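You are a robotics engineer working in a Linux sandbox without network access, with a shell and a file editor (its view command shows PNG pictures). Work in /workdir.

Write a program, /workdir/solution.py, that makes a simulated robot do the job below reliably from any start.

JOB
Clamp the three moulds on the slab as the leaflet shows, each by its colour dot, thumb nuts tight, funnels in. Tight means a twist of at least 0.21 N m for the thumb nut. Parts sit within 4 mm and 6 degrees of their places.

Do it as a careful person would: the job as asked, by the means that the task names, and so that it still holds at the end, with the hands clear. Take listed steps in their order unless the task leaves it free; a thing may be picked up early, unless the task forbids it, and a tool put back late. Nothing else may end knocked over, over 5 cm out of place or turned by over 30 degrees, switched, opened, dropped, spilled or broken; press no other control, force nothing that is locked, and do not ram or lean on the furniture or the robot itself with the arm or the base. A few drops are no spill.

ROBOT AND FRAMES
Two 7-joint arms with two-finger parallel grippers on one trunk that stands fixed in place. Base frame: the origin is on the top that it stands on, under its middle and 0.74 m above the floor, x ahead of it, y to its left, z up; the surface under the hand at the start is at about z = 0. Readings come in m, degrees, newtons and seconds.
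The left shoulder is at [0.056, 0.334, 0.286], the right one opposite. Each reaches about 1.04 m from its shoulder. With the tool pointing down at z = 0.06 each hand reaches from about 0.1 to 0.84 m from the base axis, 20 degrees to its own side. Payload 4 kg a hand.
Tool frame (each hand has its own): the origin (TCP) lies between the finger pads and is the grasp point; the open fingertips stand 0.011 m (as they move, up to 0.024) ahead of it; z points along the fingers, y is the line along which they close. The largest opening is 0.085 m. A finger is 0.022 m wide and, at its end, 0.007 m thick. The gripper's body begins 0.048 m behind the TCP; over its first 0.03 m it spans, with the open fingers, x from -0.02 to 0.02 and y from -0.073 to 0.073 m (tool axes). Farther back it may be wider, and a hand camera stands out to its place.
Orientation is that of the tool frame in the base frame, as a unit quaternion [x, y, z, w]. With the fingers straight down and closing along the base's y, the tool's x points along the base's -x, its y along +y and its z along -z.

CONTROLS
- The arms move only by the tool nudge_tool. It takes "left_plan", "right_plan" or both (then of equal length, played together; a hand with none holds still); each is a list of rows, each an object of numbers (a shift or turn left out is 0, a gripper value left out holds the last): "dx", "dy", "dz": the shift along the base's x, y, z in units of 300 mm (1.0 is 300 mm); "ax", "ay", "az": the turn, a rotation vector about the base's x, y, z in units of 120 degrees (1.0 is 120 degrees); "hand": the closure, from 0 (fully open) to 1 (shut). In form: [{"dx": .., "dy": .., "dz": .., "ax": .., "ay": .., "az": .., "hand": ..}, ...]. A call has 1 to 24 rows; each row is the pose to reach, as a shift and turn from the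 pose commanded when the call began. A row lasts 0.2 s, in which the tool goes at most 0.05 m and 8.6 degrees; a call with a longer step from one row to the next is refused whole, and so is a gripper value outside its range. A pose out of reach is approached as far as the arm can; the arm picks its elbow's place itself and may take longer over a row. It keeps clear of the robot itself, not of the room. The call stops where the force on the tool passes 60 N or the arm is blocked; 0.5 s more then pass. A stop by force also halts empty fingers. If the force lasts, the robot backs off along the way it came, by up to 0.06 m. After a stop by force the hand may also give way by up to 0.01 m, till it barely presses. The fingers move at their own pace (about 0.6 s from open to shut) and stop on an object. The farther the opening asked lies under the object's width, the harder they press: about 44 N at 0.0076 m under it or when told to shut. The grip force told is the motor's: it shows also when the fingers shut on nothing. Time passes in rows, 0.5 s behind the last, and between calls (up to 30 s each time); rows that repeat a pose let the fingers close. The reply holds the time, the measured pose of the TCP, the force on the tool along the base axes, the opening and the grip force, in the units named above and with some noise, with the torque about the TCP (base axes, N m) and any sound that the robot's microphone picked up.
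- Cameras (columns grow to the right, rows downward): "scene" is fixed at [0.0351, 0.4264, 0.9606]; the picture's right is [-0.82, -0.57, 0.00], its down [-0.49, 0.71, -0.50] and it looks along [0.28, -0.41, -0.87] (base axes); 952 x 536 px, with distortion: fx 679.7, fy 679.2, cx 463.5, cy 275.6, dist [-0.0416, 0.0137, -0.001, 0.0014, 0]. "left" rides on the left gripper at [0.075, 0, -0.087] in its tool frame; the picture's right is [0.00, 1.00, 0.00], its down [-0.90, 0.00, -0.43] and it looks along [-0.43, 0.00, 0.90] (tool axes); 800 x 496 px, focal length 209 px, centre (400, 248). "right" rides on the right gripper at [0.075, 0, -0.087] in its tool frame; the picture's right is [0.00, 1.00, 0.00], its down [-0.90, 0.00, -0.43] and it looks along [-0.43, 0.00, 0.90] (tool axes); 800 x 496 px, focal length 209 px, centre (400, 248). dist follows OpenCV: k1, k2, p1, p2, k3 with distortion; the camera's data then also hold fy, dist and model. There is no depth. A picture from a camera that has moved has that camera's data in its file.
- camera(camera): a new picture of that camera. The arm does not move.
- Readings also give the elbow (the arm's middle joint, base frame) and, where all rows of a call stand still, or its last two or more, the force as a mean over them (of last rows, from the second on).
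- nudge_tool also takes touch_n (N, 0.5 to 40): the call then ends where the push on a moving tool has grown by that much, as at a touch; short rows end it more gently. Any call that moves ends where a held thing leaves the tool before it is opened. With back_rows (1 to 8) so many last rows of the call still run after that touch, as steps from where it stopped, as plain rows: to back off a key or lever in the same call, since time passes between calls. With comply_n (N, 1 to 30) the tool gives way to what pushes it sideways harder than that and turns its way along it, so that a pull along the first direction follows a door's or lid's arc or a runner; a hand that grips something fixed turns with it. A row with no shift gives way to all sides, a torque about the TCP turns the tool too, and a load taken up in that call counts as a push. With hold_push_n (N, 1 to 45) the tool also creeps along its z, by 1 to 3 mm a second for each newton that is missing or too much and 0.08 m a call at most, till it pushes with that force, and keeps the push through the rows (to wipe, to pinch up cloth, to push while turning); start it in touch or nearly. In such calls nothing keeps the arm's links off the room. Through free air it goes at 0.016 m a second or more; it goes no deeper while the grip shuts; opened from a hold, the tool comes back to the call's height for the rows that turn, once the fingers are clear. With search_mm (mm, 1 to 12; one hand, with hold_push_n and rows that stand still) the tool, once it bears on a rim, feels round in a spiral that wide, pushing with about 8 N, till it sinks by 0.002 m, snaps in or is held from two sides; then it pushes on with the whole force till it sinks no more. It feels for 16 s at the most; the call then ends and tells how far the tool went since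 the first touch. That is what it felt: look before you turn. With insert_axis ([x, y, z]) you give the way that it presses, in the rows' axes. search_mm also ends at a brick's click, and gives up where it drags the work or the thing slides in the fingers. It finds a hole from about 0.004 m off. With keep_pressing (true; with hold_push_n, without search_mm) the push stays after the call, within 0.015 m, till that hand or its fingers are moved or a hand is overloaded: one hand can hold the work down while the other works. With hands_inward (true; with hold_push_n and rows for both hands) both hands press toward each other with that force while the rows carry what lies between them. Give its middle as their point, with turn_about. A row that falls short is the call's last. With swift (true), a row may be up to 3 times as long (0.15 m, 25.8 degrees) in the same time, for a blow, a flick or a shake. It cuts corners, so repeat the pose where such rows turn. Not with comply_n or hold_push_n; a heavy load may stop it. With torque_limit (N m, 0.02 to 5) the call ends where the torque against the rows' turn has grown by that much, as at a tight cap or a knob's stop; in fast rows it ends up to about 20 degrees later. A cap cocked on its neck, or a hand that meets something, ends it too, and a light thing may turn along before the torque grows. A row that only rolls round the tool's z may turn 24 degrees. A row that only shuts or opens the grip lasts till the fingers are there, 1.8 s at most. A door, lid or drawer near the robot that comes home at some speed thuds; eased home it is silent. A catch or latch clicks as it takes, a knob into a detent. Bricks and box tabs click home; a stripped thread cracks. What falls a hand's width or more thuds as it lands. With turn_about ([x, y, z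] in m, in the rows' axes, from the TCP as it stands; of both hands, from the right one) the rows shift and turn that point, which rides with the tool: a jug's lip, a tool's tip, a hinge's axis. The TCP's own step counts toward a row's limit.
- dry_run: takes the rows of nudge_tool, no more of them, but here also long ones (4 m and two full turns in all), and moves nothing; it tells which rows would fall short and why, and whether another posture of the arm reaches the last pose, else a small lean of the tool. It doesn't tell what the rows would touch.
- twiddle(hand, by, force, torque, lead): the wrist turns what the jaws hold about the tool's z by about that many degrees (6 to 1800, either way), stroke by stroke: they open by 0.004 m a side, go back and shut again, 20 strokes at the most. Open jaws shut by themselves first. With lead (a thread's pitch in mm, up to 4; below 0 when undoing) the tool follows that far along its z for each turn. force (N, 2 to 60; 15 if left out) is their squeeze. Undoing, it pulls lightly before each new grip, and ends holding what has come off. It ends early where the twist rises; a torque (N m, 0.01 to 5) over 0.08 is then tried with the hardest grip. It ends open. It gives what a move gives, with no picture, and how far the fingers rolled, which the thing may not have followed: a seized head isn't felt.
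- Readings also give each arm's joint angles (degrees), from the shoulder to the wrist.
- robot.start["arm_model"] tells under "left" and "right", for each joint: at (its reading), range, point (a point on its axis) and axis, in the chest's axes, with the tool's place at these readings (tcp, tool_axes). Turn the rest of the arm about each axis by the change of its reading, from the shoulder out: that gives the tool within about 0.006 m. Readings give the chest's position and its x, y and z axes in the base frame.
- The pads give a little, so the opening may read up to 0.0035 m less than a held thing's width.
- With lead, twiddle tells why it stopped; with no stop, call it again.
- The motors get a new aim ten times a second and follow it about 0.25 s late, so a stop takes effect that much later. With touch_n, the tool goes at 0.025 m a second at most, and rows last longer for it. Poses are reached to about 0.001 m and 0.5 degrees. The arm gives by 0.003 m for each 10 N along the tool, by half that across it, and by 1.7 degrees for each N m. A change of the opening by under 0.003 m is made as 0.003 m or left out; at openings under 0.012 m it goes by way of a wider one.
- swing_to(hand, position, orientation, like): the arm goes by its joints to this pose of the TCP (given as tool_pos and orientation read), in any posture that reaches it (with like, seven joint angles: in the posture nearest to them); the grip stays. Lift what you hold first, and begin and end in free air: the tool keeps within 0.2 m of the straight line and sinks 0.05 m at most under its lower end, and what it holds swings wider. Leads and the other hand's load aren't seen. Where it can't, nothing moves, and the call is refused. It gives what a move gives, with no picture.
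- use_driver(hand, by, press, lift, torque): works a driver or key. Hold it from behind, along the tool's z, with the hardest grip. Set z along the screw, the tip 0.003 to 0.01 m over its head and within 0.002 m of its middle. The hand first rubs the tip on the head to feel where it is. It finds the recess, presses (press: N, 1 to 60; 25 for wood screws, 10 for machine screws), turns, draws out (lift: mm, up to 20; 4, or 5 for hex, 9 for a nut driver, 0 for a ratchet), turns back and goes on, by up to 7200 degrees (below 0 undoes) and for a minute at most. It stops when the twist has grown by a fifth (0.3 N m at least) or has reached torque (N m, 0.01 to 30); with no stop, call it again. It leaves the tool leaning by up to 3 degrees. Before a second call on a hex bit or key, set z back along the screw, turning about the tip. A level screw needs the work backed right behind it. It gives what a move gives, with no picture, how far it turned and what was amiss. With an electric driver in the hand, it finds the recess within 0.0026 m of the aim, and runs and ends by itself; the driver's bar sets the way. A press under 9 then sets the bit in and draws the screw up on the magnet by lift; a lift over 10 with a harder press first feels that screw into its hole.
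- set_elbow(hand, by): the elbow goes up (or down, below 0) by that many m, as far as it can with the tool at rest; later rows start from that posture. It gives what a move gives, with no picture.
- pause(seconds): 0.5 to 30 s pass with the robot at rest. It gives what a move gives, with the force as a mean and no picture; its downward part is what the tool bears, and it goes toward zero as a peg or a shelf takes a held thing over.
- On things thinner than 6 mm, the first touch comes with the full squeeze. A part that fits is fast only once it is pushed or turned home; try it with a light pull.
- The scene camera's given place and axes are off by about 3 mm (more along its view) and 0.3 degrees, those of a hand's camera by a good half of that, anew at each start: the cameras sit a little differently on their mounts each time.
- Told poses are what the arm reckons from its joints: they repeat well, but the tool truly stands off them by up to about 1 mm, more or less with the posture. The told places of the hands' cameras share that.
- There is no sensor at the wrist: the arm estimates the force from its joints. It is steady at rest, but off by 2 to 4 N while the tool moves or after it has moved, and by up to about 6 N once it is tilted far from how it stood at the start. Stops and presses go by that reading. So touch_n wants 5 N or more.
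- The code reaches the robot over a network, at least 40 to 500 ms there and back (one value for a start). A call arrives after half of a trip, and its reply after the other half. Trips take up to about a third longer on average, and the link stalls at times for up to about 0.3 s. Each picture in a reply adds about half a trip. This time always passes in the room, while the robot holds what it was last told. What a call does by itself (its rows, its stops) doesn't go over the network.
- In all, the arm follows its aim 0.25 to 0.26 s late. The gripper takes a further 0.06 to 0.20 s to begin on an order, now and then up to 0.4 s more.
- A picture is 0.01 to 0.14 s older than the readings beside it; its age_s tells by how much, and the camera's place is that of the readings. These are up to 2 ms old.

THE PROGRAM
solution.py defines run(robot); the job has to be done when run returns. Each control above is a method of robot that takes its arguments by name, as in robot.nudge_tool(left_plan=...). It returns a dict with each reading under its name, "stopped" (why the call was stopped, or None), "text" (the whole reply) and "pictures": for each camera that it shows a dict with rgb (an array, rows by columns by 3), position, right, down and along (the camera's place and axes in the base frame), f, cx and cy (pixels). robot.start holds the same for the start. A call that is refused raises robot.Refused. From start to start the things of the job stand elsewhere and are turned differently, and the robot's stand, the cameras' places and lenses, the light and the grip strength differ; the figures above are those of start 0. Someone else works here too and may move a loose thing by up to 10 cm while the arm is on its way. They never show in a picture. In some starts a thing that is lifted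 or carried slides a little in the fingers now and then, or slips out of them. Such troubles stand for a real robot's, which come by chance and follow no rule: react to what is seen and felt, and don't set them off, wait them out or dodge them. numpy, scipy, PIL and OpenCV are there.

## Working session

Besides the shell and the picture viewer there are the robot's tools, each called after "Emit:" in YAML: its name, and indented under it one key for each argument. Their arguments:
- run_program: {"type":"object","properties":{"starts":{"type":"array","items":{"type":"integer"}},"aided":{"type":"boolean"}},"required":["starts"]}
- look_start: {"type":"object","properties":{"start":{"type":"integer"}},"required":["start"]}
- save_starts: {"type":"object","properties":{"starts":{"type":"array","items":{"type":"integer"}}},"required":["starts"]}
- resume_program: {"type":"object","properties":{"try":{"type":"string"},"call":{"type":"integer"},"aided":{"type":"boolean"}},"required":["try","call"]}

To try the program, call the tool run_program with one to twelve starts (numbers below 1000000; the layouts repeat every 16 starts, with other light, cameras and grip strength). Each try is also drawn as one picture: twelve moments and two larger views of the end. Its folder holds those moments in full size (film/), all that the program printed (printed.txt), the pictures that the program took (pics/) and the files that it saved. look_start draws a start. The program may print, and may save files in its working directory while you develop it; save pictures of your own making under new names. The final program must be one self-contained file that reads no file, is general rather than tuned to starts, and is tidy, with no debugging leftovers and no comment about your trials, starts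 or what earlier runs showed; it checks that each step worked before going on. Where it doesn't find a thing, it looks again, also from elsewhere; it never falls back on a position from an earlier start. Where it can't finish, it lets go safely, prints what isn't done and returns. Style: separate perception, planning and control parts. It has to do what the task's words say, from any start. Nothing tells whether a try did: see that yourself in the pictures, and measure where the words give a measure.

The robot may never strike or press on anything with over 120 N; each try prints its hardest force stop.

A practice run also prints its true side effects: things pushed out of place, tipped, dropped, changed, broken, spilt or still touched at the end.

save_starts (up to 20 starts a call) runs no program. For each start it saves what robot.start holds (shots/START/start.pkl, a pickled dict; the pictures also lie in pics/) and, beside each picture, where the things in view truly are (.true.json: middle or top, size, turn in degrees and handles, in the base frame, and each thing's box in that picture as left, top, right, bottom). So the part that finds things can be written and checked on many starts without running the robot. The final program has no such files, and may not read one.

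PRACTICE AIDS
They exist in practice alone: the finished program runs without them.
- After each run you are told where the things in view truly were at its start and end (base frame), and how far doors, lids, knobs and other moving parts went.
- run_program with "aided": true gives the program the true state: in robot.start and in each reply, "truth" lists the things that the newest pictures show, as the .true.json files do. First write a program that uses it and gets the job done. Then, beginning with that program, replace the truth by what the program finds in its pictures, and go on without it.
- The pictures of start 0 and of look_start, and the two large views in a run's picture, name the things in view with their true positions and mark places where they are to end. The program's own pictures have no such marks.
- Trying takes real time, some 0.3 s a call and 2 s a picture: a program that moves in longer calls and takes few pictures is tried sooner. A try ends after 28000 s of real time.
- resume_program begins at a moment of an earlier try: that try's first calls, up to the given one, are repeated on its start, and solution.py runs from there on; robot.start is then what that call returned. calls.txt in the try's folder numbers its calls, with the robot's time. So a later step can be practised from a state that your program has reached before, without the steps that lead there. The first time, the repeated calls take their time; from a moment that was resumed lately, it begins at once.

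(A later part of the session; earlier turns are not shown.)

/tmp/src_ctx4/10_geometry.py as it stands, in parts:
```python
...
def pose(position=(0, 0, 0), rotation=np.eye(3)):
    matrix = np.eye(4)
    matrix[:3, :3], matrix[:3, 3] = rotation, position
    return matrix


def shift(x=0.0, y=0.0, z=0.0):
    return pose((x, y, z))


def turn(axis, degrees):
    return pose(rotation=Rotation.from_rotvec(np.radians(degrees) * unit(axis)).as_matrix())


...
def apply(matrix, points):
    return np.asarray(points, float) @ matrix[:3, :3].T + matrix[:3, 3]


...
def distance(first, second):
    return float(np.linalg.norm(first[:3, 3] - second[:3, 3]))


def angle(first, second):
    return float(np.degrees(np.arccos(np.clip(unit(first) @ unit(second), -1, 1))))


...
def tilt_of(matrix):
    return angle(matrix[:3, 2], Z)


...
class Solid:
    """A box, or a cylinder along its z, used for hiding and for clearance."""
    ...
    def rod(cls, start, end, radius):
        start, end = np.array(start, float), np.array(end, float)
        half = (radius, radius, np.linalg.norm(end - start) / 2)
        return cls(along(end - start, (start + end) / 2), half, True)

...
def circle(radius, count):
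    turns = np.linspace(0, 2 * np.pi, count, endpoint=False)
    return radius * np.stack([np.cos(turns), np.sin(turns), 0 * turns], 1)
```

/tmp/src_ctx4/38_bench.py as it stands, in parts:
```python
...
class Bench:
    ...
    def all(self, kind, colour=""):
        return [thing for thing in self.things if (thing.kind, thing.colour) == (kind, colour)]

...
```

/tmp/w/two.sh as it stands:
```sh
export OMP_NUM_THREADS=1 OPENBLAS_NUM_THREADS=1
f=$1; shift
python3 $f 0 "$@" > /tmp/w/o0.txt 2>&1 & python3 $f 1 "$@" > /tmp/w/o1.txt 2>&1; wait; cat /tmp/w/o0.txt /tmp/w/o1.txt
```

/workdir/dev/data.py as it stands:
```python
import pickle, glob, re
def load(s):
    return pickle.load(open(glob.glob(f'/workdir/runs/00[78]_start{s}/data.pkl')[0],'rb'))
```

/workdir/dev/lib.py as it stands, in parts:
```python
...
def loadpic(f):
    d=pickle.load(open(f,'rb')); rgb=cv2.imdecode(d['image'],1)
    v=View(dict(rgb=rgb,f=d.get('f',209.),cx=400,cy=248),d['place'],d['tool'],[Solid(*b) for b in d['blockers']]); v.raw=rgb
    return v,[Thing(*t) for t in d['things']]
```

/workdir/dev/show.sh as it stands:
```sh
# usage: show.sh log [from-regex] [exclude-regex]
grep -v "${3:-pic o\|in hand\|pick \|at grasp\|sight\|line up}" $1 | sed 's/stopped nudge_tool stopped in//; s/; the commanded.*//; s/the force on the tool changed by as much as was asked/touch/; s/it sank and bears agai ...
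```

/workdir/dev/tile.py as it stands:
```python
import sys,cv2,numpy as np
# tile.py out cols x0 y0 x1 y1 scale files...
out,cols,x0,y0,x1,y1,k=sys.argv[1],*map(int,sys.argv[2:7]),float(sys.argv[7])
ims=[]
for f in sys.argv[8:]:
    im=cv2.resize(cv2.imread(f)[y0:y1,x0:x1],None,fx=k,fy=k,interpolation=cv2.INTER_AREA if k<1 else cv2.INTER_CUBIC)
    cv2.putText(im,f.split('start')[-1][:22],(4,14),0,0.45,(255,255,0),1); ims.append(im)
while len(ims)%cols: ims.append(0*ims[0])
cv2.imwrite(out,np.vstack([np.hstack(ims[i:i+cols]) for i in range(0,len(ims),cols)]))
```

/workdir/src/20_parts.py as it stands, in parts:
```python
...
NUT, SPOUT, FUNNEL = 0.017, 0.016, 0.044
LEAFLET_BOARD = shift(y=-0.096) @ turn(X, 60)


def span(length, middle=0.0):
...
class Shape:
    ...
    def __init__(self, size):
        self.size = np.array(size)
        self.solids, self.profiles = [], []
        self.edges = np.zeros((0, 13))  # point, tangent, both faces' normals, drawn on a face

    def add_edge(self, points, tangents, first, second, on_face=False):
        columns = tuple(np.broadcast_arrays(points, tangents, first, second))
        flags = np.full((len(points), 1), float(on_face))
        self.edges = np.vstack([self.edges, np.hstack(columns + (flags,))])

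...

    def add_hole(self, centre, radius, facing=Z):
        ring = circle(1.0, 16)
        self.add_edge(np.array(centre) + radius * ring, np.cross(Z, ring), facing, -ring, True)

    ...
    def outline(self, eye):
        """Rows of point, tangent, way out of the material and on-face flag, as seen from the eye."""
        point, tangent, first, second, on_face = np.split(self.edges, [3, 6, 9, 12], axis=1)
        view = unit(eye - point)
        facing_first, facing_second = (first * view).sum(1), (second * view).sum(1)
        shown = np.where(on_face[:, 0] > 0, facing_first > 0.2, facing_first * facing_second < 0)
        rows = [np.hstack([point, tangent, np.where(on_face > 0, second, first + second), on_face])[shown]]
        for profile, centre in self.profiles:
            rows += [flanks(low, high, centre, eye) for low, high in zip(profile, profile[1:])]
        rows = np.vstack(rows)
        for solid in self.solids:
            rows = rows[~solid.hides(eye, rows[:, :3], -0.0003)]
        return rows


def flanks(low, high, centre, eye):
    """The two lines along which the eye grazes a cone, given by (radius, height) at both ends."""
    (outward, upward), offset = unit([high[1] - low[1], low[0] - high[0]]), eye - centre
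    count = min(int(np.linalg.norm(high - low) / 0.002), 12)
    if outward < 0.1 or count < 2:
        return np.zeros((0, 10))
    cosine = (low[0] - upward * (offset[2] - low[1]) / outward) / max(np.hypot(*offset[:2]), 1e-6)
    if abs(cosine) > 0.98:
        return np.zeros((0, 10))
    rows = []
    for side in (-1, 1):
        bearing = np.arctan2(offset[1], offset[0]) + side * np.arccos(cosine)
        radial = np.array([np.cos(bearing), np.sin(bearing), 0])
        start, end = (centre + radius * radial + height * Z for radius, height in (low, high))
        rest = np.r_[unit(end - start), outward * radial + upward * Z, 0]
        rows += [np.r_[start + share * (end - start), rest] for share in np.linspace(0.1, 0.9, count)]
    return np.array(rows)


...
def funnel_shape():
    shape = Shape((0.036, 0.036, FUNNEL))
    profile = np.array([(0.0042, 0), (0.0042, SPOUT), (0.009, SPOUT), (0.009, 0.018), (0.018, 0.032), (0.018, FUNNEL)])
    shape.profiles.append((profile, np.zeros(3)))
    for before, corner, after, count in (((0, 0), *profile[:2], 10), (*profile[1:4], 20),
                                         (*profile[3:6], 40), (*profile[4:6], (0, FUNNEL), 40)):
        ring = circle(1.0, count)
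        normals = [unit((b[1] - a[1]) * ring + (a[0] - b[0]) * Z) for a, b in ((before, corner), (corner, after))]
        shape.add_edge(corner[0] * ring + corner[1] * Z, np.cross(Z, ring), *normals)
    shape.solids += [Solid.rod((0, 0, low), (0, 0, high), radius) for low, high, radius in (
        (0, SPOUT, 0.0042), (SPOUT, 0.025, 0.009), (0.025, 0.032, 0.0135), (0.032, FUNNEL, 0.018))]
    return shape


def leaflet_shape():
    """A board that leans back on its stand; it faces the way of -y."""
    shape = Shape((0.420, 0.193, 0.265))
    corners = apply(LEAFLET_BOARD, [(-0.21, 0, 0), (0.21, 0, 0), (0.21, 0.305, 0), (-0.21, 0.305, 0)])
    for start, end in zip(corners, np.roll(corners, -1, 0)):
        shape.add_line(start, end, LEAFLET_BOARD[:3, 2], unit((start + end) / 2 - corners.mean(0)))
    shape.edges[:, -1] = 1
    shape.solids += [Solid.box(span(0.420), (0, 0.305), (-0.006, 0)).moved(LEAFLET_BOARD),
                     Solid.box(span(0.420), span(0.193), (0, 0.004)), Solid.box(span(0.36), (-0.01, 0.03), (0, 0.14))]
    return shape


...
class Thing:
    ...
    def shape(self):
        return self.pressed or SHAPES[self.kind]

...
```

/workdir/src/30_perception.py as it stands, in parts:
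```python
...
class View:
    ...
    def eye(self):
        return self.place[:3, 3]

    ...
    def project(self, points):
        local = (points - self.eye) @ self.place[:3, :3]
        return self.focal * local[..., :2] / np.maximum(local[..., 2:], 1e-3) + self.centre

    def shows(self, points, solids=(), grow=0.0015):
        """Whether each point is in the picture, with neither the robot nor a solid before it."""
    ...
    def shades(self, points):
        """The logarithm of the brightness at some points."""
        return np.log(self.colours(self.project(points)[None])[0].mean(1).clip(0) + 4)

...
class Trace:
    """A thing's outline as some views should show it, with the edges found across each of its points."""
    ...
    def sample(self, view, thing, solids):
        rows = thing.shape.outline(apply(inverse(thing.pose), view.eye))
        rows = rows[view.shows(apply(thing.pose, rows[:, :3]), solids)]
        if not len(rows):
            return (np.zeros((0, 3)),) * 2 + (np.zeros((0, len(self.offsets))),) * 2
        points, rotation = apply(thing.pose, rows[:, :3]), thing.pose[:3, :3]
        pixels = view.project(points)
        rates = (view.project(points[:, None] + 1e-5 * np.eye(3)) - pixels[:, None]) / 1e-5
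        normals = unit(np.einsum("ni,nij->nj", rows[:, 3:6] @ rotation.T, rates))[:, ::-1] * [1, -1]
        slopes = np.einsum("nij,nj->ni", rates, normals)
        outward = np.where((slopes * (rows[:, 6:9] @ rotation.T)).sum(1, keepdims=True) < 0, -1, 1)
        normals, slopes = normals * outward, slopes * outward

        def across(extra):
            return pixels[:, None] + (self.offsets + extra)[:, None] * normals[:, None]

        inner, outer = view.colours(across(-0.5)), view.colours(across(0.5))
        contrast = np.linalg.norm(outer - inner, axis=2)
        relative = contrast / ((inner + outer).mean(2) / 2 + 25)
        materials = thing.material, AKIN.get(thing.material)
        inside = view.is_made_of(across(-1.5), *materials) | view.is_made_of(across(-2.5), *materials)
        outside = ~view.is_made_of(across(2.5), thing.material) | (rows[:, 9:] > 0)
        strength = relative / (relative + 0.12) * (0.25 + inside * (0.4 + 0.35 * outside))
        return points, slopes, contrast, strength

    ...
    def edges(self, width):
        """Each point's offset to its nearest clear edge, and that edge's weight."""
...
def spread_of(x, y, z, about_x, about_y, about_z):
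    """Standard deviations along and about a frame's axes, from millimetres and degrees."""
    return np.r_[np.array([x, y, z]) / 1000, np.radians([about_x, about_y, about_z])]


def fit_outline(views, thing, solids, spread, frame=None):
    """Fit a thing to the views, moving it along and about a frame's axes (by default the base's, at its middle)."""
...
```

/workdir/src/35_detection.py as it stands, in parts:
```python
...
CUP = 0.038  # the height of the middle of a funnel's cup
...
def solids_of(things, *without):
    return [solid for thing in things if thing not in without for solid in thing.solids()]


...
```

View /tmp/a.png

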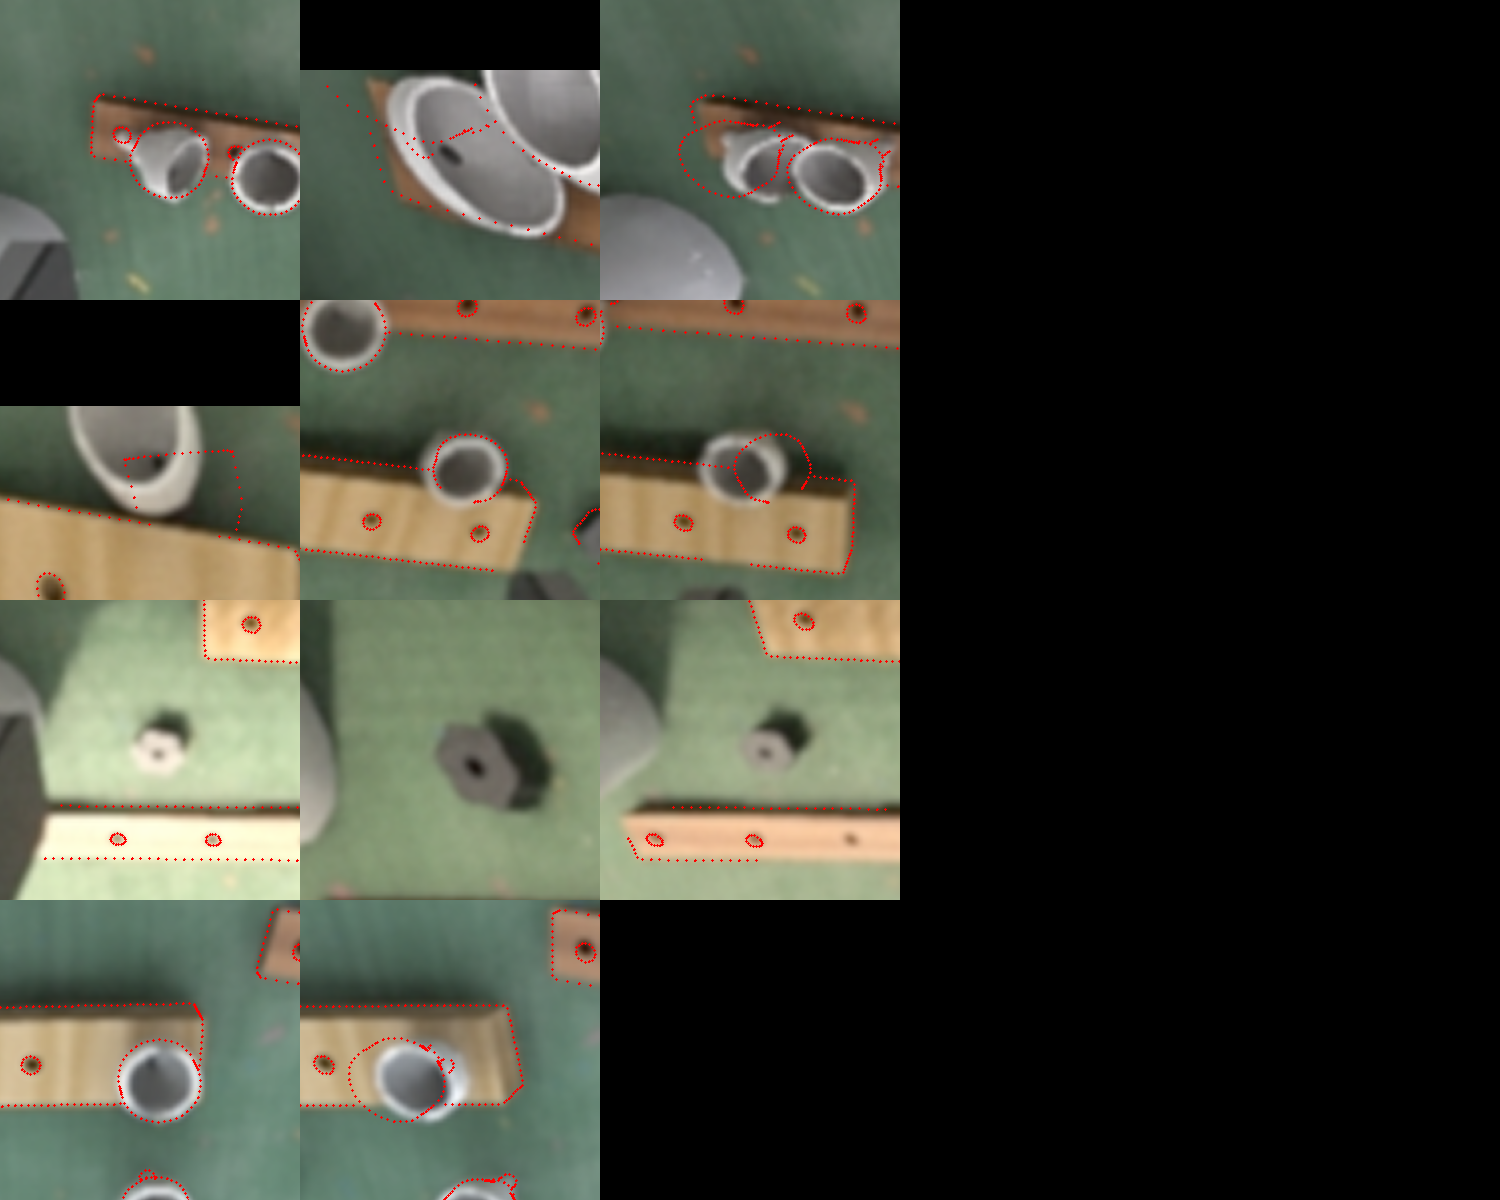

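```bash
cd /workdir; echo == 206; bash dev/show.sh runs/014_start206/log.txt "^10[5-9][0-9] .*transfer funnel" "sight" | grep -v "line up\|in hand" | tail -52; echo == 194;  bash dev/show.sh runs/014_start194/log.txt "^ 722" "pic o\|in hand\|pick \|line up" | head -60
```

```text
== 206
1164 #463 pick funnel True d[2.7 -1.8 4.3] r[8.8 2.3 -3.9]
1166 #465   pic o069
1166 #465 pick funnel True d[2.0 -2.4 9.7] r[17.4 0.5 -2.5]
1166 #465 TROUBLE the funnel is not where it was
1208 #486 stock: missing [] ['pink', 'blue', 'yellow']
1208 #486 === transfer funnel left 2.4 True lean 20 15
1223 #490   pic o070
1223 #490 pick funnel True d[-0.1 0.0 -1.8] r[-1.3 -0.1 0.2]
1226 #492   pic o071
1226 #492 pick funnel True d[-0.1 0.1 -2.8] r[-2.2 -1.0 0.9]
1239 #502 gripped 0.036 0.036 34.4 [-0.4, -1.1, 0.8]
1247 #508   pic o072
1252 #512   pic o073
1260 #517    row 4 (left): touch
1260 #517 lowered d[-0.4 -0.1 6.7] r[-0.2 -0.2 -0.1] [-1.1, -2.3, 0.9]
1268 #518    row 2 (left): sank
1268 #518 felt d[1.0 0.5 -0.6] r[0.2 -0.6 1.6] [-0.4, -0.6, 2.1] True
1271 #521 after: funnel 0.46 50 d[2.0 2.3 -3.0] r[-4.0 4.4 0.0]
1271 #521   pic o074
1289 #526 after: funnel 0.60 65 d[1.2 -2.8 2.8] r[3.0 3.1 0.0] [1.05 0.5  1.05 1.67 1.89 0.1 ]
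1289 #526   pic o075
1289 #526 after: funnel 0.91 58 d[4.0 -3.1 -0.8] r[5.7 7.1 -0.0]
1289 #526   pic o076
1289 #526 TROUBLE the funnel does not sit in its place
1291 #527 === transfer funnel left 0.4 True lean 4 0
1298 #530   pic o077
1298 #530 pick funnel True d[10.2 -2.1 -2.9] r[1.5 2.8 0.1]
1299 #532   pic o078
1299 #532 pick funnel True d[7.4 -2.3 -4.3] r[1.6 1.6 -0.0]
1312 #542 gripped 0.0383 0.036 35.6 [1.1, -1.9, 0.7]
1316 #547   pic o079
1320 #550   pic o080
1329 #556 lowered d[-0.2 0.3 0.0] r[0.3 -0.1 -0.1] [-0.5, -1.3, 5.1]
1333 #559 after: funnel 0.80 50 d[1.3 0.4 -2.5] r[-0.7 1.0 -0.0]
1333 #559   pic o081
1333 #559 === transfer funnel right 0.6 True lean 0 0
1356 #564   pic o082
1356 #564 pick funnel True d[-0.1 -1.2 0.0] r[0.0 0.0 0.0]
1358 #566   pic o083
1358 #566 pick funnel True d[-0.4 -0.4 0.0] r[0.0 0.0 0.0]
1370 #576 gripped 0.036 0.036 34.7 [0.9, -1.3, -0.4]
1377 #581   pic o084
1381 #584   pic o085
1391 #590 lowered d[0.7 0.5 0.4] r[-0.1 -0.1 -0.0] [-0.1, -2.1, 4.9]
1394 #593 after: funnel 0.98 50 d[0.0 0.0 3.0] r[-0.3 -1.2 0.0]
1394 #593   pic o086
1403 #596 after: funnel 0.98 55 d[-0.1 0.3 0.2] r[-1.0 1.5 -0.0]
1403 #596   pic o087
1403 #596 after: funnel 0.59 54 d[0.1 0.5 -3.4] r[-1.3 1.8 0.0]
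1403 #596   pic o088
1403 #596 after: funnel 0.97 30 d[0.4 -0.5 -0.3] r[-0.8 2.3 -0.0] [1.08 0.71 1.06 1.57 1.57 0.1 ]
1403 #596   pic o089
== 194
 722 #379    row 5 (right): touch
 722 #379 lowered d[0.5 0.2 0.8] r[-0.1 -0.0 0.1] [-2.4, -0.7, 2.7]
 725 #382 sight slab 0.88 166 d[-1.8 1.7 1.3] r[-0.0 0.0 0.0]
 725 #382 after: blue cover 0.79 90 d[0.4 -0.2 1.2] r[1.0 -0.0 0.4]
 725 #382 === transfer yellow cover left 1.6 True lean 15 15
 747 #396 gripped 0.0403 0.0421 28.6 [0.9, 0.4, 5.6]
 750 #399 TROUBLE the part slipped out of the fingers
 754 #400 DROPPED yellow cover d[383.1 415.1 141.6] r[120.5 -120.7 11.1] 0.0
 754 #400 LOST yellow cover
 770 #407 guesses [(np.float64(1.58), array([0.422, 0.403, 0.02 ]), 90)]
 786 #413 close look yellow cover 1.68 [0.422 0.403 0.02 ] 90
 786 #413 === transfer yellow cover right 7.9 False lean 45 45
 814 #420 LOST yellow cover
 814 #420 TROUBLE the yellow cover is not where it was
 846 #430 guesses [(np.float64(1.58), array([0.422, 0.403, 0.02 ]), 89)]
 861 #436 close look yellow cover 1.69 [0.422 0.403 0.02 ] 89
 861 #436 === transfer yellow cover right 7.9 False lean 44 45
 899 #449 gripped 0.0484 0.0501 28.0 [-0.3, -5.1, 0.6]
 902 #452 TROUBLE swing_to was refused: it found no way there; nothing moved
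 922 #458    row 14 (right): touch
 923 #459 DROPPED yellow cover d[431.8 152.9 31.4] r[-101.0 -101.6 -41.5] 0.0603
 923 #459 LOST yellow cover
 961 #478 LOST funnel
 961 #478 LOST nut
 961 #478 stock: missing [('bar', ''), ('holder', ''), ('cover', 'yellow')] ['pink', 'blue', 'yellow']
 994 #488 guesses [(np.float64(1.8), array([0.43 , 0.167, 0.02 ]), 89), (0.0, array([ 0.299, -0.144,  0.044]), 26)]
1024 #499 close look yellow cover 1.71 [0.43  0.167 0.021] 90
1024 #499 === transfer yellow cover left 11.3 False lean 30 60
1056 #514 gripped 0.0481 0.0501 28.4 [0.9, 0.8, 0.4]
1079 #529 lowered d[0.1 -0.1 -1.5] r[0.0 0.2 -0.4] [-0.4, 0.4, 2.6]
1082 #532 === transfer yellow cover left 3.8 True lean 30 30
1107 #546 gripped 0.0403 0.0421 28.2 [0.7, 1.8, 0.8]
1118 #552 sight slab 0.16 94 d[-0.9 -0.7 -0.0] r[0.0 0.0 -0.8]
1118 #552 TROUBLE the yellow block is not where it was
1137 #558    row 14 (left): touch
1138 #559 DROPPED yellow cover d[473.3 -106.7 29.7] r[150.7 62.4 -41.4] 0.052
1138 #559 LOST yellow cover
1160 #570 LOST funnel
1160 #570 LOST funnel
1160 #570 LOST nut
1160 #570 stock: missing [('bar', ''), ('holder', '')] ['pink', 'blue', 'yellow']
1160 #570 === transfer yellow cover left 3.8 True lean 30 30
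1174 #574 LOST nut
1188 #585 gripped 0.0403 0.0421 28.9 [-0.9, 1.3, -0.8]
1200 #591 sight slab 0.29 62 d[-0.2 -1.4 -0.0] r[-0.0 0.0 -0.2]
1200 #591 TROUBLE the yellow block is not where it was
1228 #598    row 15 (left): touch
1229 #599 DROPPED yellow cover d[476.3 -110.9 30.4] r[-0.0 -151.8 0.3] 0.052
1229 #599 LOST yellow cover
1270 #619 LOST bar
1270 #619 LOST nut
1270 #619 stock: missing [('bar', '')] ['pink', 'blue', 'yellow']
1296 #627 guesses []
1326 #644 stock: missing [('bar', '')] ['pink', 'blue', 'yellow']
1326 #644 guesses []
1326 #644 === transfer yellow cover right 4.1 True lean 30 30
1336 #645 TROUBLE swing_to was refused: it found no way there; nothing moved
1372 #665 LOST funnel
1372 #665 stock: missing [('bar', '')] ['pink', 'blue', 'yellow']
1372 #665 === transfer yellow cover right 4.2 True lean 30 30
```

```bash
cd /workdir; bash dev/show.sh runs/014_start206/log.txt "^10[5-9][0-9] .*transfer funnel" "sight" | grep -v "pic o" | head -18; echo; bash dev/show.sh runs/014_start206/log.txt "^1239" "sight" | grep "in hand\|line up" | head -12; cd runs/014_start206; python3 ../../dev/tile.py /tmp/a.png 4 300 150 800 700 0.9 o06[5789]*.jpg o07[0-9]*.jpg o08[01]*.jpg
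```

```text
1056 #408 === transfer funnel right 0.6 True lean 0 0
1070 #413 pick funnel True d[-0.3 0.1 0.0] r[0.0 0.0 0.0]
1071 #415 pick funnel True d[-0.9 0.6 0.0] r[0.0 0.0 0.0]
1084 #425 gripped 0.036 0.036 34.8 [0.0, 0.0, 0.4]
1088 #428 in hand d[-0.6 -0.3 -0.5] r[0.0 -0.8 0.0] agr 0.91 35 1
1092 #430 in hand d[-0.1 -0.3 -0.9] r[0.0 -1.2 0.0] agr 0.89 35 1
1092 #430 line up d[-0.8 -0.3 -39.1] r[0.3 0.8 -0.0]
1095 #433 in hand d[-0.0 -0.3 -1.0] r[0.1 -1.1 0.0] agr 0.94 35 1
1095 #433 line up d[0.1 0.1 -0.7] r[-0.2 -0.2 0.1]
1105 #439 lowered d[-0.2 0.1 0.6] r[-0.1 -0.4 0.4] [-0.4, -2.2, 6.5]
1108 #442 after: funnel 1.00 50 d[-0.5 0.3 2.7] r[-0.9 -1.1 -0.0]
1108 #442 === transfer funnel right 3.6 True lean 34 30
1119 #445 pick funnel True d[-2.8 -6.0 2.8] r[2.7 -3.0 6.6]
1121 #447 pick funnel True d[-4.1 -6.5 6.9] r[6.7 -3.0 6.8]
1128 #452    row 10 (right): touch
1128 #452 TROUBLE the fingers met something at the funnel
1135 #454 === transfer funnel left 5.3 True lean 34 30
1153 #459 pick funnel True d[0.5 6.3 2.1] r[5.4 8.1 -11.0]

1242 #505 in hand d[2.4 -0.0 0.5] r[0.0 5.6 0.0] agr 0.51 43 2 [3.75 0.37 3.17 0.49 5.81 0.5 ]
1247 #508 in hand d[0.9 -0.2 -0.5] r[0.0 5.6 0.0] agr 0.62 29 2 [1.13 0.35 1.16 0.5  1.95 0.5 ]
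1247 #508 line up d[0.4 0.7 -39.7] r[-5.3 1.8 0.1]
1252 #512 in hand d[0.4 -0.8 0.6] r[0.0 5.9 0.0] agr 0.63 35 2
1252 #512 line up d[-0.2 0.5 1.1] r[-0.3 -0.0 0.1]
1315 #545 in hand d[-0.3 0.5 0.9] r[-0.1 -1.5 -0.0] agr 0.87 45 1
1316 #547 in hand d[-0.4 0.5 1.2] r[-0.0 -2.0 -0.0] agr 0.82 45 1
1316 #547 line up d[0.1 -0.5 -37.7] r[-1.1 -1.6 -0.0]
1320 #550 in hand d[0.6 1.3 0.9] r[-0.1 -2.1 -0.0] agr 0.77 43 1
1320 #550 line up d[-0.0 1.4 -0.9] r[0.4 -0.1 0.1]
1373 #579 in hand d[-0.2 -0.2 -0.3] r[0.1 -0.5 0.0] agr 0.91 34 1
1377 #581 in hand d[-0.0 -0.3 -0.3] r[0.1 -1.2 0.0] agr 0.97 33 1
```

View /tmp/a.png

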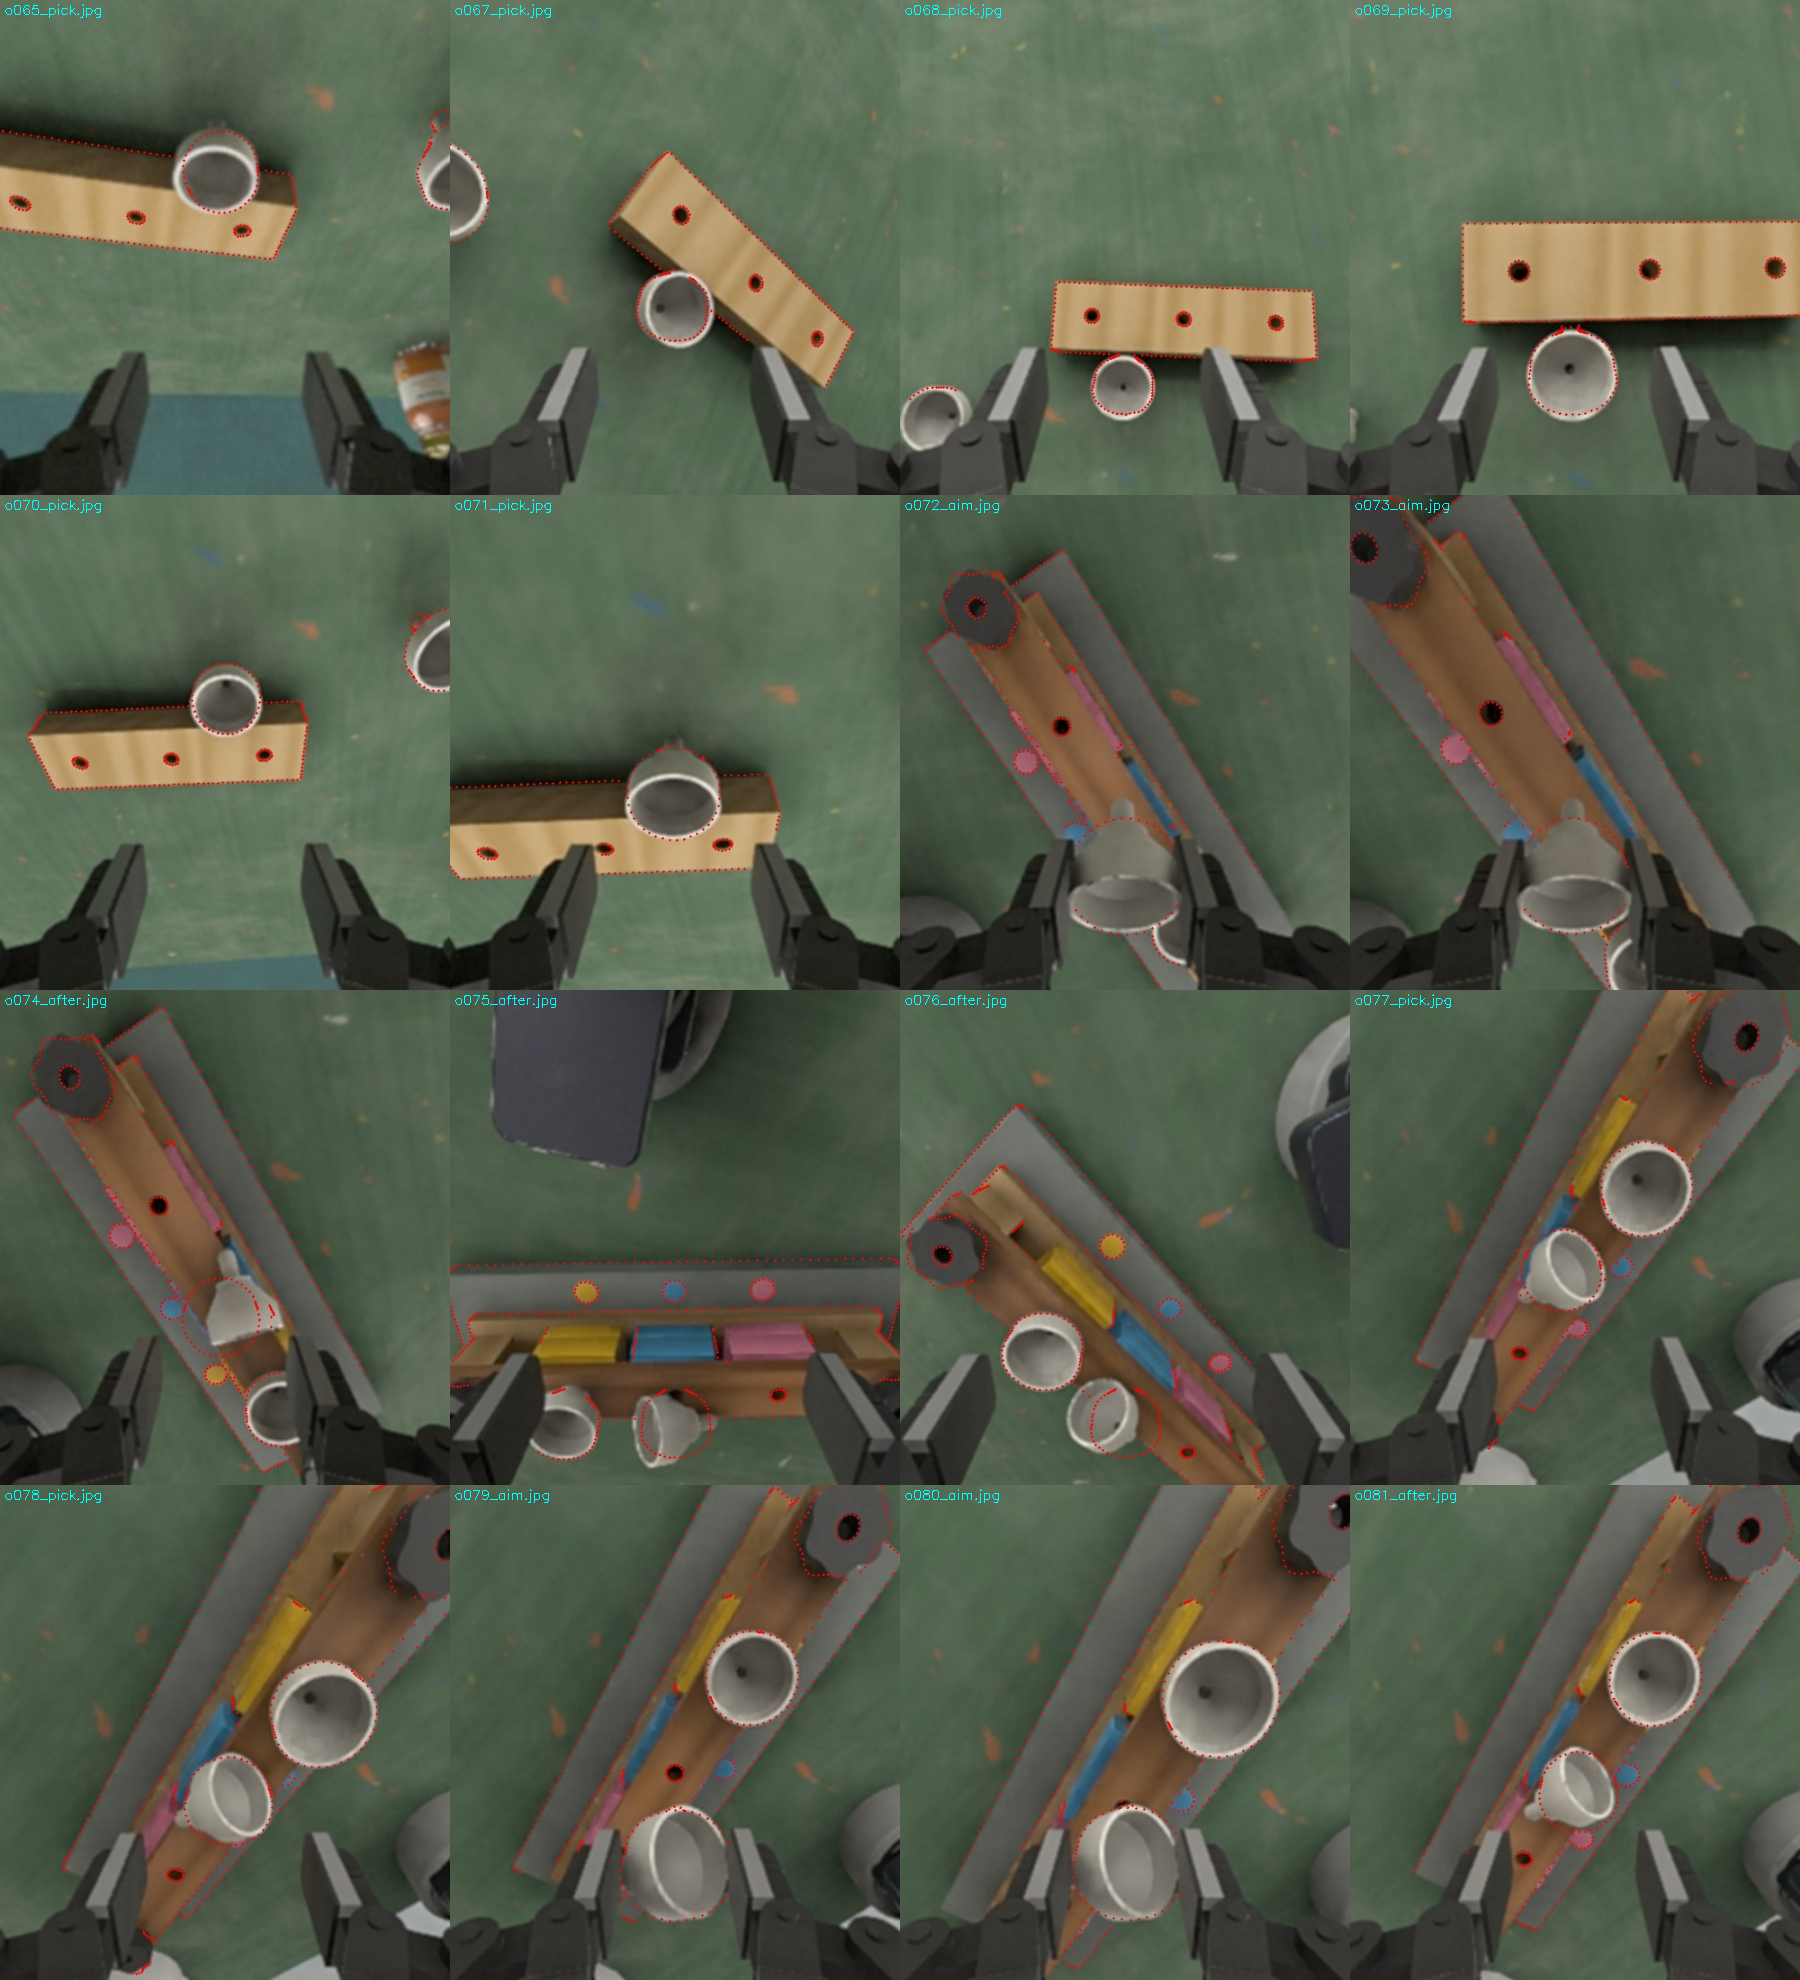

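```bash
cd /workdir; cat > /tmp/w/r1.py <<'E'
exec(open('/workdir/dev/lib.py').read())
# radial brightness profile across the funnel's rim, for seated funnels
prof=[]
for f in sorted(glob.glob('/workdir/runs/01[34]_*/o*_after.jpg')):
    d=pickle.load(open(f[:-10]+'.pkl','rb'))
    if not any(t[0]=='funnel' and t[3] for t in d['things']) or '206' in f: continue
    v,th=loadpic(f[:-10]+'.pkl')
    for t in th:
        if t.kind=='funnel' and t.fitted:
            fit=fit_outline([v],t,solids_of(th,t),spread_of(1.5,1.5,1,1,1,.1))
            if fit.agreement<0.9 or fit.points<45: continue
            rs=np.arange(0.012,0.0205,0.0005)
            p=np.array([v.shades(apply(fit.pose,circle(r,32)+FUNNEL*Z)) for r in rs]); ok=v.shows(apply(fit.pose,circle(.02,32)+FUNNEL*Z))
            if ok.all(): prof.append(np.median(p-p[:4].mean(0),1))
print(len(prof)); print((rs*1e3).round(1)); print(np.median(prof,0).round(2)); print(np.percentile(prof,10,axis=0).round(2))
E
python3 /tmp/w/r1.py
```

```text
34
[12.  12.5 13.  13.5 14.  14.5 15.  15.5 16.  16.5 17.  17.5 18.  18.5
 19.  19.5 20. ]
[-0.01 -0.    0.    0.01  0.02  0.03  0.12  0.36  0.7   0.81  0.83  0.79
  0.61  0.26  0.02 -0.08 -0.08]
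[-0.03 -0.01 -0.   -0.   -0.01 -0.    0.03  0.13  0.34  0.51  0.58  0.54
  0.3  -0.02 -0.34 -0.48 -0.53]
```

```bash
cd /workdir; python3 - <<'E'
p='src/20_parts.py'; s=open(p).read()
s=s.replace('''LEAFLET_BOARD = shift(y=-0.096) @ turn(X, 60)
''','''LEAFLET_BOARD = shift(y=-0.096) @ turn(X, 60)
SILHOUETTE, MARK, MOUTH = range(3)  # sorts of edge: of the body, on a face, and on a face with shade beyond it
''')
s=s.replace("# point, tangent, both faces' normals, drawn on a face","# point, tangent, both faces' normals, sort")
s=s.replace('''first, second, on_face=False):
        columns = tuple(np.broadcast_arrays(points, tangents, first, second))
        flags = np.full((len(points), 1), float(on_face))
        self.edges = np.vstack([self.edges, np.hstack(columns + (flags,))])''','''first, second, sort=SILHOUETTE):
        columns = np.broadcast_arrays(points, tangents, first, second)
        self.edges = np.vstack([self.edges, np.column_stack([*columns, np.full(len(points), sort)])])''')
s=s.replace('''    def add_hole(self, centre, radius, facing=Z):
        ring = circle(1.0, 16)
        self.add_edge(np.array(centre) + radius * ring, np.cross(Z, ring), facing, -ring, True)''','''    def add_hole(self, centre, radius, count=16, sort=MARK):
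        ring = circle(1.0, count)
        self.add_edge(np.array(centre) + radius * ring, np.cross(Z, ring), Z, -ring, sort)''')
s=s.replace('''way out of the material and on-face flag, as seen from the eye."""
        point, tangent, first, second, on_face = np.split''','''way out of the material and sort, as seen from the eye."""
        point, tangent, first, second, sort = np.split''')
s=s.replace('''        shown = np.where(on_face[:, 0] > 0, facing_first > 0.2, facing_first * facing_second < 0)
        rows = [np.hstack([point, tangent, np.where(on_face > 0, second, first + second), on_face])[shown]]''','''        shown = np.where(sort[:, 0] == SILHOUETTE, facing_first * facing_second < 0, facing_first > 0.2)
        rows = [np.hstack([point, tangent, second + first * (sort == SILHOUETTE), sort])[shown]]''')
s=s.replace("outward * radial + upward * Z, 0]","outward * radial + upward * Z, SILHOUETTE]")
s=s.replace("shape.edges[:, -1] = 1","shape.edges[:, -1] = MARK")
s=s.replace('''    shape.solids += [Solid.rod((0, 0, low), (0, 0, high), radius) for''','''    shape.add_hole((0, 0, FUNNEL), 0.0157, 48, MOUTH)
    shape.solids += [Solid.rod((0, 0, low), (0, 0, high), radius) for''')
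open(p,'w').write(s)
p='src/30_perception.py'; s=open(p).read()
s=s.replace('''        contrast = np.linalg.norm(outer - inner, axis=2)
''','''        contrast = np.where(rows[:, 9:] == MOUTH, (inner - outer).mean(2).clip(0), np.linalg.norm(outer - inner, axis=2))
''')
s=s.replace("| (rows[:, 9:] > 0)","| (rows[:, 9:] != SILHOUETTE)")
open(p,'w').write(s)
E
cat > /tmp/w/r2.py <<'E'
exec(open('/workdir/dev/lib.py').read())
k=int(sys.argv[1])
for r in sorted(glob.glob('/workdir/runs/01[34]_*'))[k::2]:
    out=[]
    for f in sorted(glob.glob(r+'/o*.jpg')):
        tag=f.split('_')[-1][:-4]; f=f[:f.rindex('_')]+'.pkl'
        if tag not in('pick','aim','after') or 'image' not in pickle.load(open(f,'rb')): continue
        try: v,th=loadpic(f)
        except Exception as e: continue
        fs=[t for t in th if t.kind=='funnel']
        if not fs: continue
        t=min(fs,key=lambda t:np.linalg.norm((t.middle-apply(v.tool,(0.05*Z if tag!='aim' else 0*Z)))[:2]))
        if np.linalg.norm((t.middle-apply(v.tool,0.05*Z))[:2])>0.045 or np.linalg.norm(t.middle-v.tool[:3,3])>(0.04 if tag=='aim' else .14): continue
        fit=fit_outline([v],t,solids_of([o for o in th if distance(o.pose,t.pose)<.2],t),spread_of(2,2,2,3,3,3),t.pose@shift(z=CUP))
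        out.append('%s%s %.2f/%.0f'%(f[-7:-4],tag[:2],fit.agreement,angle(fit.pose[:3,2],t.pose[:3,2])))
    print(r[-12:],' '.join(out))
E
bash /tmp/w/two.sh /tmp/w/r2.py
```

```text
013_start177 014pi 0.97/0 015pi 0.99/0
013_start181 013pi 0.97/1 014pi 0.95/1 016pi 1.00/3
013_start183 013pi 0.98/0 014pi 0.98/0 015pi 0.97/3 016pi 1.00/3
013_start190 012pi 1.00/2
014_start192 043pi 0.99/2 044pi 1.00/3 045ai 0.69/2 046ai 0.69/2 047pi 1.00/2 048pi 0.97/2 049ai 0.87/1 050ai 0.61/1
014_start194 
014_start197 064pi 1.00/2 065pi 1.00/2 066ai 0.96/0 067ai 0.95/0 068af 1.00/2 070pi 1.00/2 071ai 0.96/1 072ai 0.96/1 073af 0.98/2 075pi 1.00/3 076ai 0.89/1 077ai 0.88/1 078af 0.99/3
014_start201 
014_start203 036pi 1.00/2 037pi 1.00/3 038ai 0.78/0 039ai 0.78/0 056pi 0.83/1 057pi 0.99/0 058ai 0.86/1 059ai 0.91/1 060af 0.99/1 061pi 0.96/1 062pi 0.96/2 063ai 0.93/1 064ai 0.97/1 065af 0.97/2 066pi 0.95/0 067pi 0.98/0 068ai 0.90/1 069ai 0.88/0 073pi 0.99/1 074pi 0.97/1 075ai 0.90/1 076ai 0.66/1 077af 1.00/1
014_start206 039pi 0.96/0 040pi 0.99/1 041ai 0.98/1 042ai 0.92/1 060pi 0.94/1 061pi 0.89/1 062ai 0.91/1 063ai 0.88/0 064af 1.00/1 065pi 0.57/2 066pi 0.49/0 067pi 0.65/2 068pi 0.77/6 069pi 0.70/5 071pi 0.63/1 072ai 0.37/0 073ai 0.37/0 074af 0.43/0 077pi 0.53/4 078pi 0.56/3 079ai 0.48/1 080ai 0.53/0 081af 0.52/1 083pi 0.99/1 084ai 0.96/2 085ai 0.91/1 086af 0.99/1
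013_start180 014pi 1.00/3 016pi 0.97/3
013_start182 014pi 1.00/3 016pi 1.00/3 019pi 0.83/1 020pi 0.88/0
013_start188 011pi 1.00/3 012pi 1.00/3 014pi 1.00/3
013_start191 011pi 0.95/1 012pi 0.98/2 014pi 0.95/1 017pi 1.00/0 018pi 0.96/0
014_start193 045pi 0.99/4 046pi 0.90/1 047ai 0.85/3 048ai 0.84/2
014_start195 
014_start199 
014_start202 037pi 0.99/2 038ai 0.94/1 039ai 0.87/3 040ai 0.93/2 041pi 0.98/2 042pi 0.99/2 043ai 0.94/1 044ai 0.85/3 045ai 0.88/2 047pi 0.99/1 048ai 0.81/1 049ai 0.91/0 050ai 0.92/0 074pi 1.00/2 075pi 1.00/2 076ai 0.88/0 077ai 0.89/1 078af 1.00/2 079pi 0.97/2 080pi 0.95/2 081ai 0.91/0 082ai 0.94/1 083af 1.00/2 084pi 0.95/2 085pi 0.92/2 086ai 0.93/0 087ai 0.90/1 088af 1.00/2
014_start205 
014_start207 036pi 0.98/1 037pi 0.99/2 038ai 0.96/0 039ai 0.93/1 040pi 0.99/2 041pi 0.97/1 042ai 0.90/2 043ai 0.90/0 044ai 0.89/0 067pi 1.00/4 068pi 0.96/4 069ai 0.93/3 070ai 0.87/4 071af 0.92/3 073pi 0.99/3 074ai 0.91/2 075ai 0.94/1 076af 0.98/2 077pi 0.98/2 078pi 0.97/2 079ai 0.96/2 080ai 0.99/1 081af 0.98/2
```

```bash
cd /workdir; cat > /tmp/w/r3.py <<'E'
exec(open('/workdir/dev/lib.py').read())
ims=[]
for a in sys.argv[1:]:
    r,n=a.split(','); v,th=loadpic(f'/workdir/runs/{r}/o{n}.pkl'); t=min([t for t in th if t.kind=='funnel'],key=lambda t:np.linalg.norm(t.middle-v.tool[:3,3]))
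    sol=solids_of([o for o in th if distance(o.pose,t.pose)<.2],t); t.pose=fit_outline([v],t,sol,spread_of(2,2,2,3,3,3),t.pose@shift(z=CUP)).pose
    tr=Trace([v],t,sol,3); off,w=tr.edges(1.0); k=5
    im=cv2.resize((255*(v.image/255).clip(0,1)**0.75).astype(np.uint8)[:,:,::-1],None,fx=k,fy=k,interpolation=cv2.INTER_CUBIC)
    for p,o,ww in zip(v.project(tr.points),off,w): cv2.circle(im,tuple(((p+.5)*k).astype(int).tolist()),2,(0,255,0) if abs(o)<1.1 and ww>.2 else (0,0,255) if ww>.2 else (255,0,0),-1)
    u=(v.project(t.middle)*k).astype(int); ims.append(im[u[1]-180:u[1]+220,u[0]-200:u[0]+200])
cv2.imwrite('/tmp/a.png',np.hstack(ims))
E
python3 /tmp/w/r3.py 014_start192,045 014_start192,050 014_start203,076 014_start203,038
```

```text
(no output)
```

View /tmp/a.png

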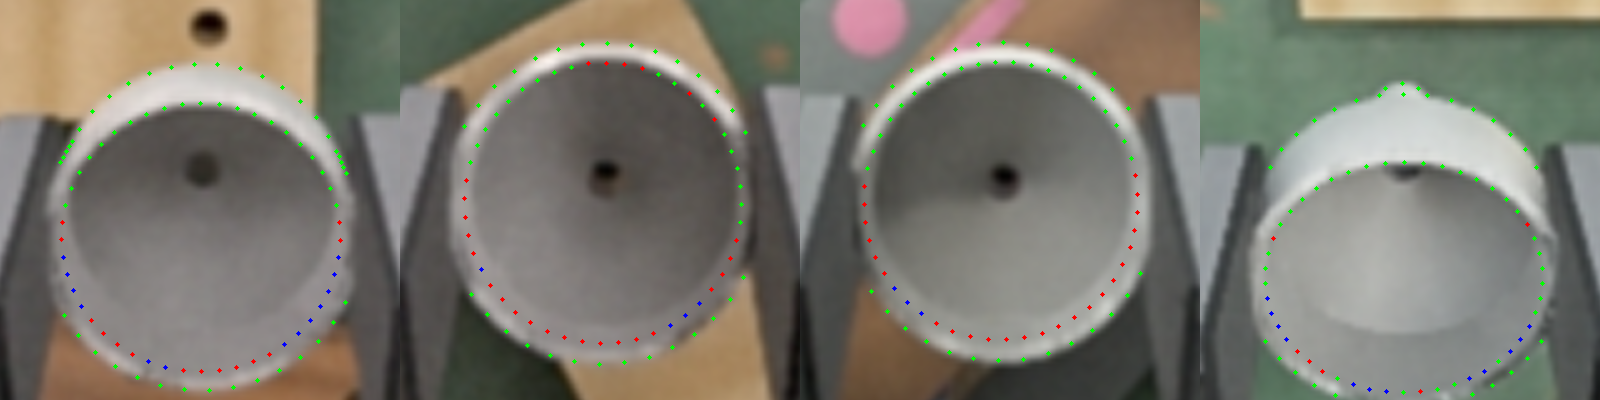

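```bash
cd /workdir; cat > /tmp/w/r4.py <<'E'
exec(open('/workdir/dev/lib.py').read())
res=[];prof=[]
for f in sorted(glob.glob('/workdir/runs/014_*/o*.jpg')):
    tag=f.split('_')[-1][:-4]; f=f[:f.rindex('_')]+'.pkl'
    if tag not in('pick','after') or '206' in f: continue
    d=pickle.load(open(f,'rb'))
    if not any(t[0]=='funnel' and np.linalg.norm(t[1][:2,3]-d['tool'][:2,3])<0.07 and d['tool'][2,3]-t[1][2,3]<0.15 for t in d['things']): continue
    v,th=loadpic(f)
    for t in th:
        if t.kind!='funnel' or tilt_of(t.pose)>0.1 or np.linalg.norm(t.middle-v.eye)>0.2: continue
        a=angle(v.eye-t.middle,Z)
        if not 12<a<27: continue
        fit=fit_outline([v],t,solids_of([o for o in th if distance(o.pose,t.pose)<.2],t),spread_of(2,2,.5,.1,.1,.1))
        if fit.agreement<0.95: continue
        zs=np.arange(0.008,0.028,0.0005); sh=v.shades(apply(fit.pose,zs[:,None]*Z)); z=zs[sh.argmin()]; res.append(z)
        prof.append([v.shades(apply(fit.pose,circle(r,12)+z*Z)).mean()-sh.min() for r in np.arange(0,0.0045,0.0005)])
print(len(res),np.percentile(res,[10,25,50,75,90])); print(np.median(prof,0).round(2))
E
python3 /tmp/w/r4.py
```

```text
24 [0.0165   0.017875 0.0185   0.02     0.02035 ]
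[0.   0.05 0.15 0.34 0.54 0.72 0.87 0.97 1.02]
```

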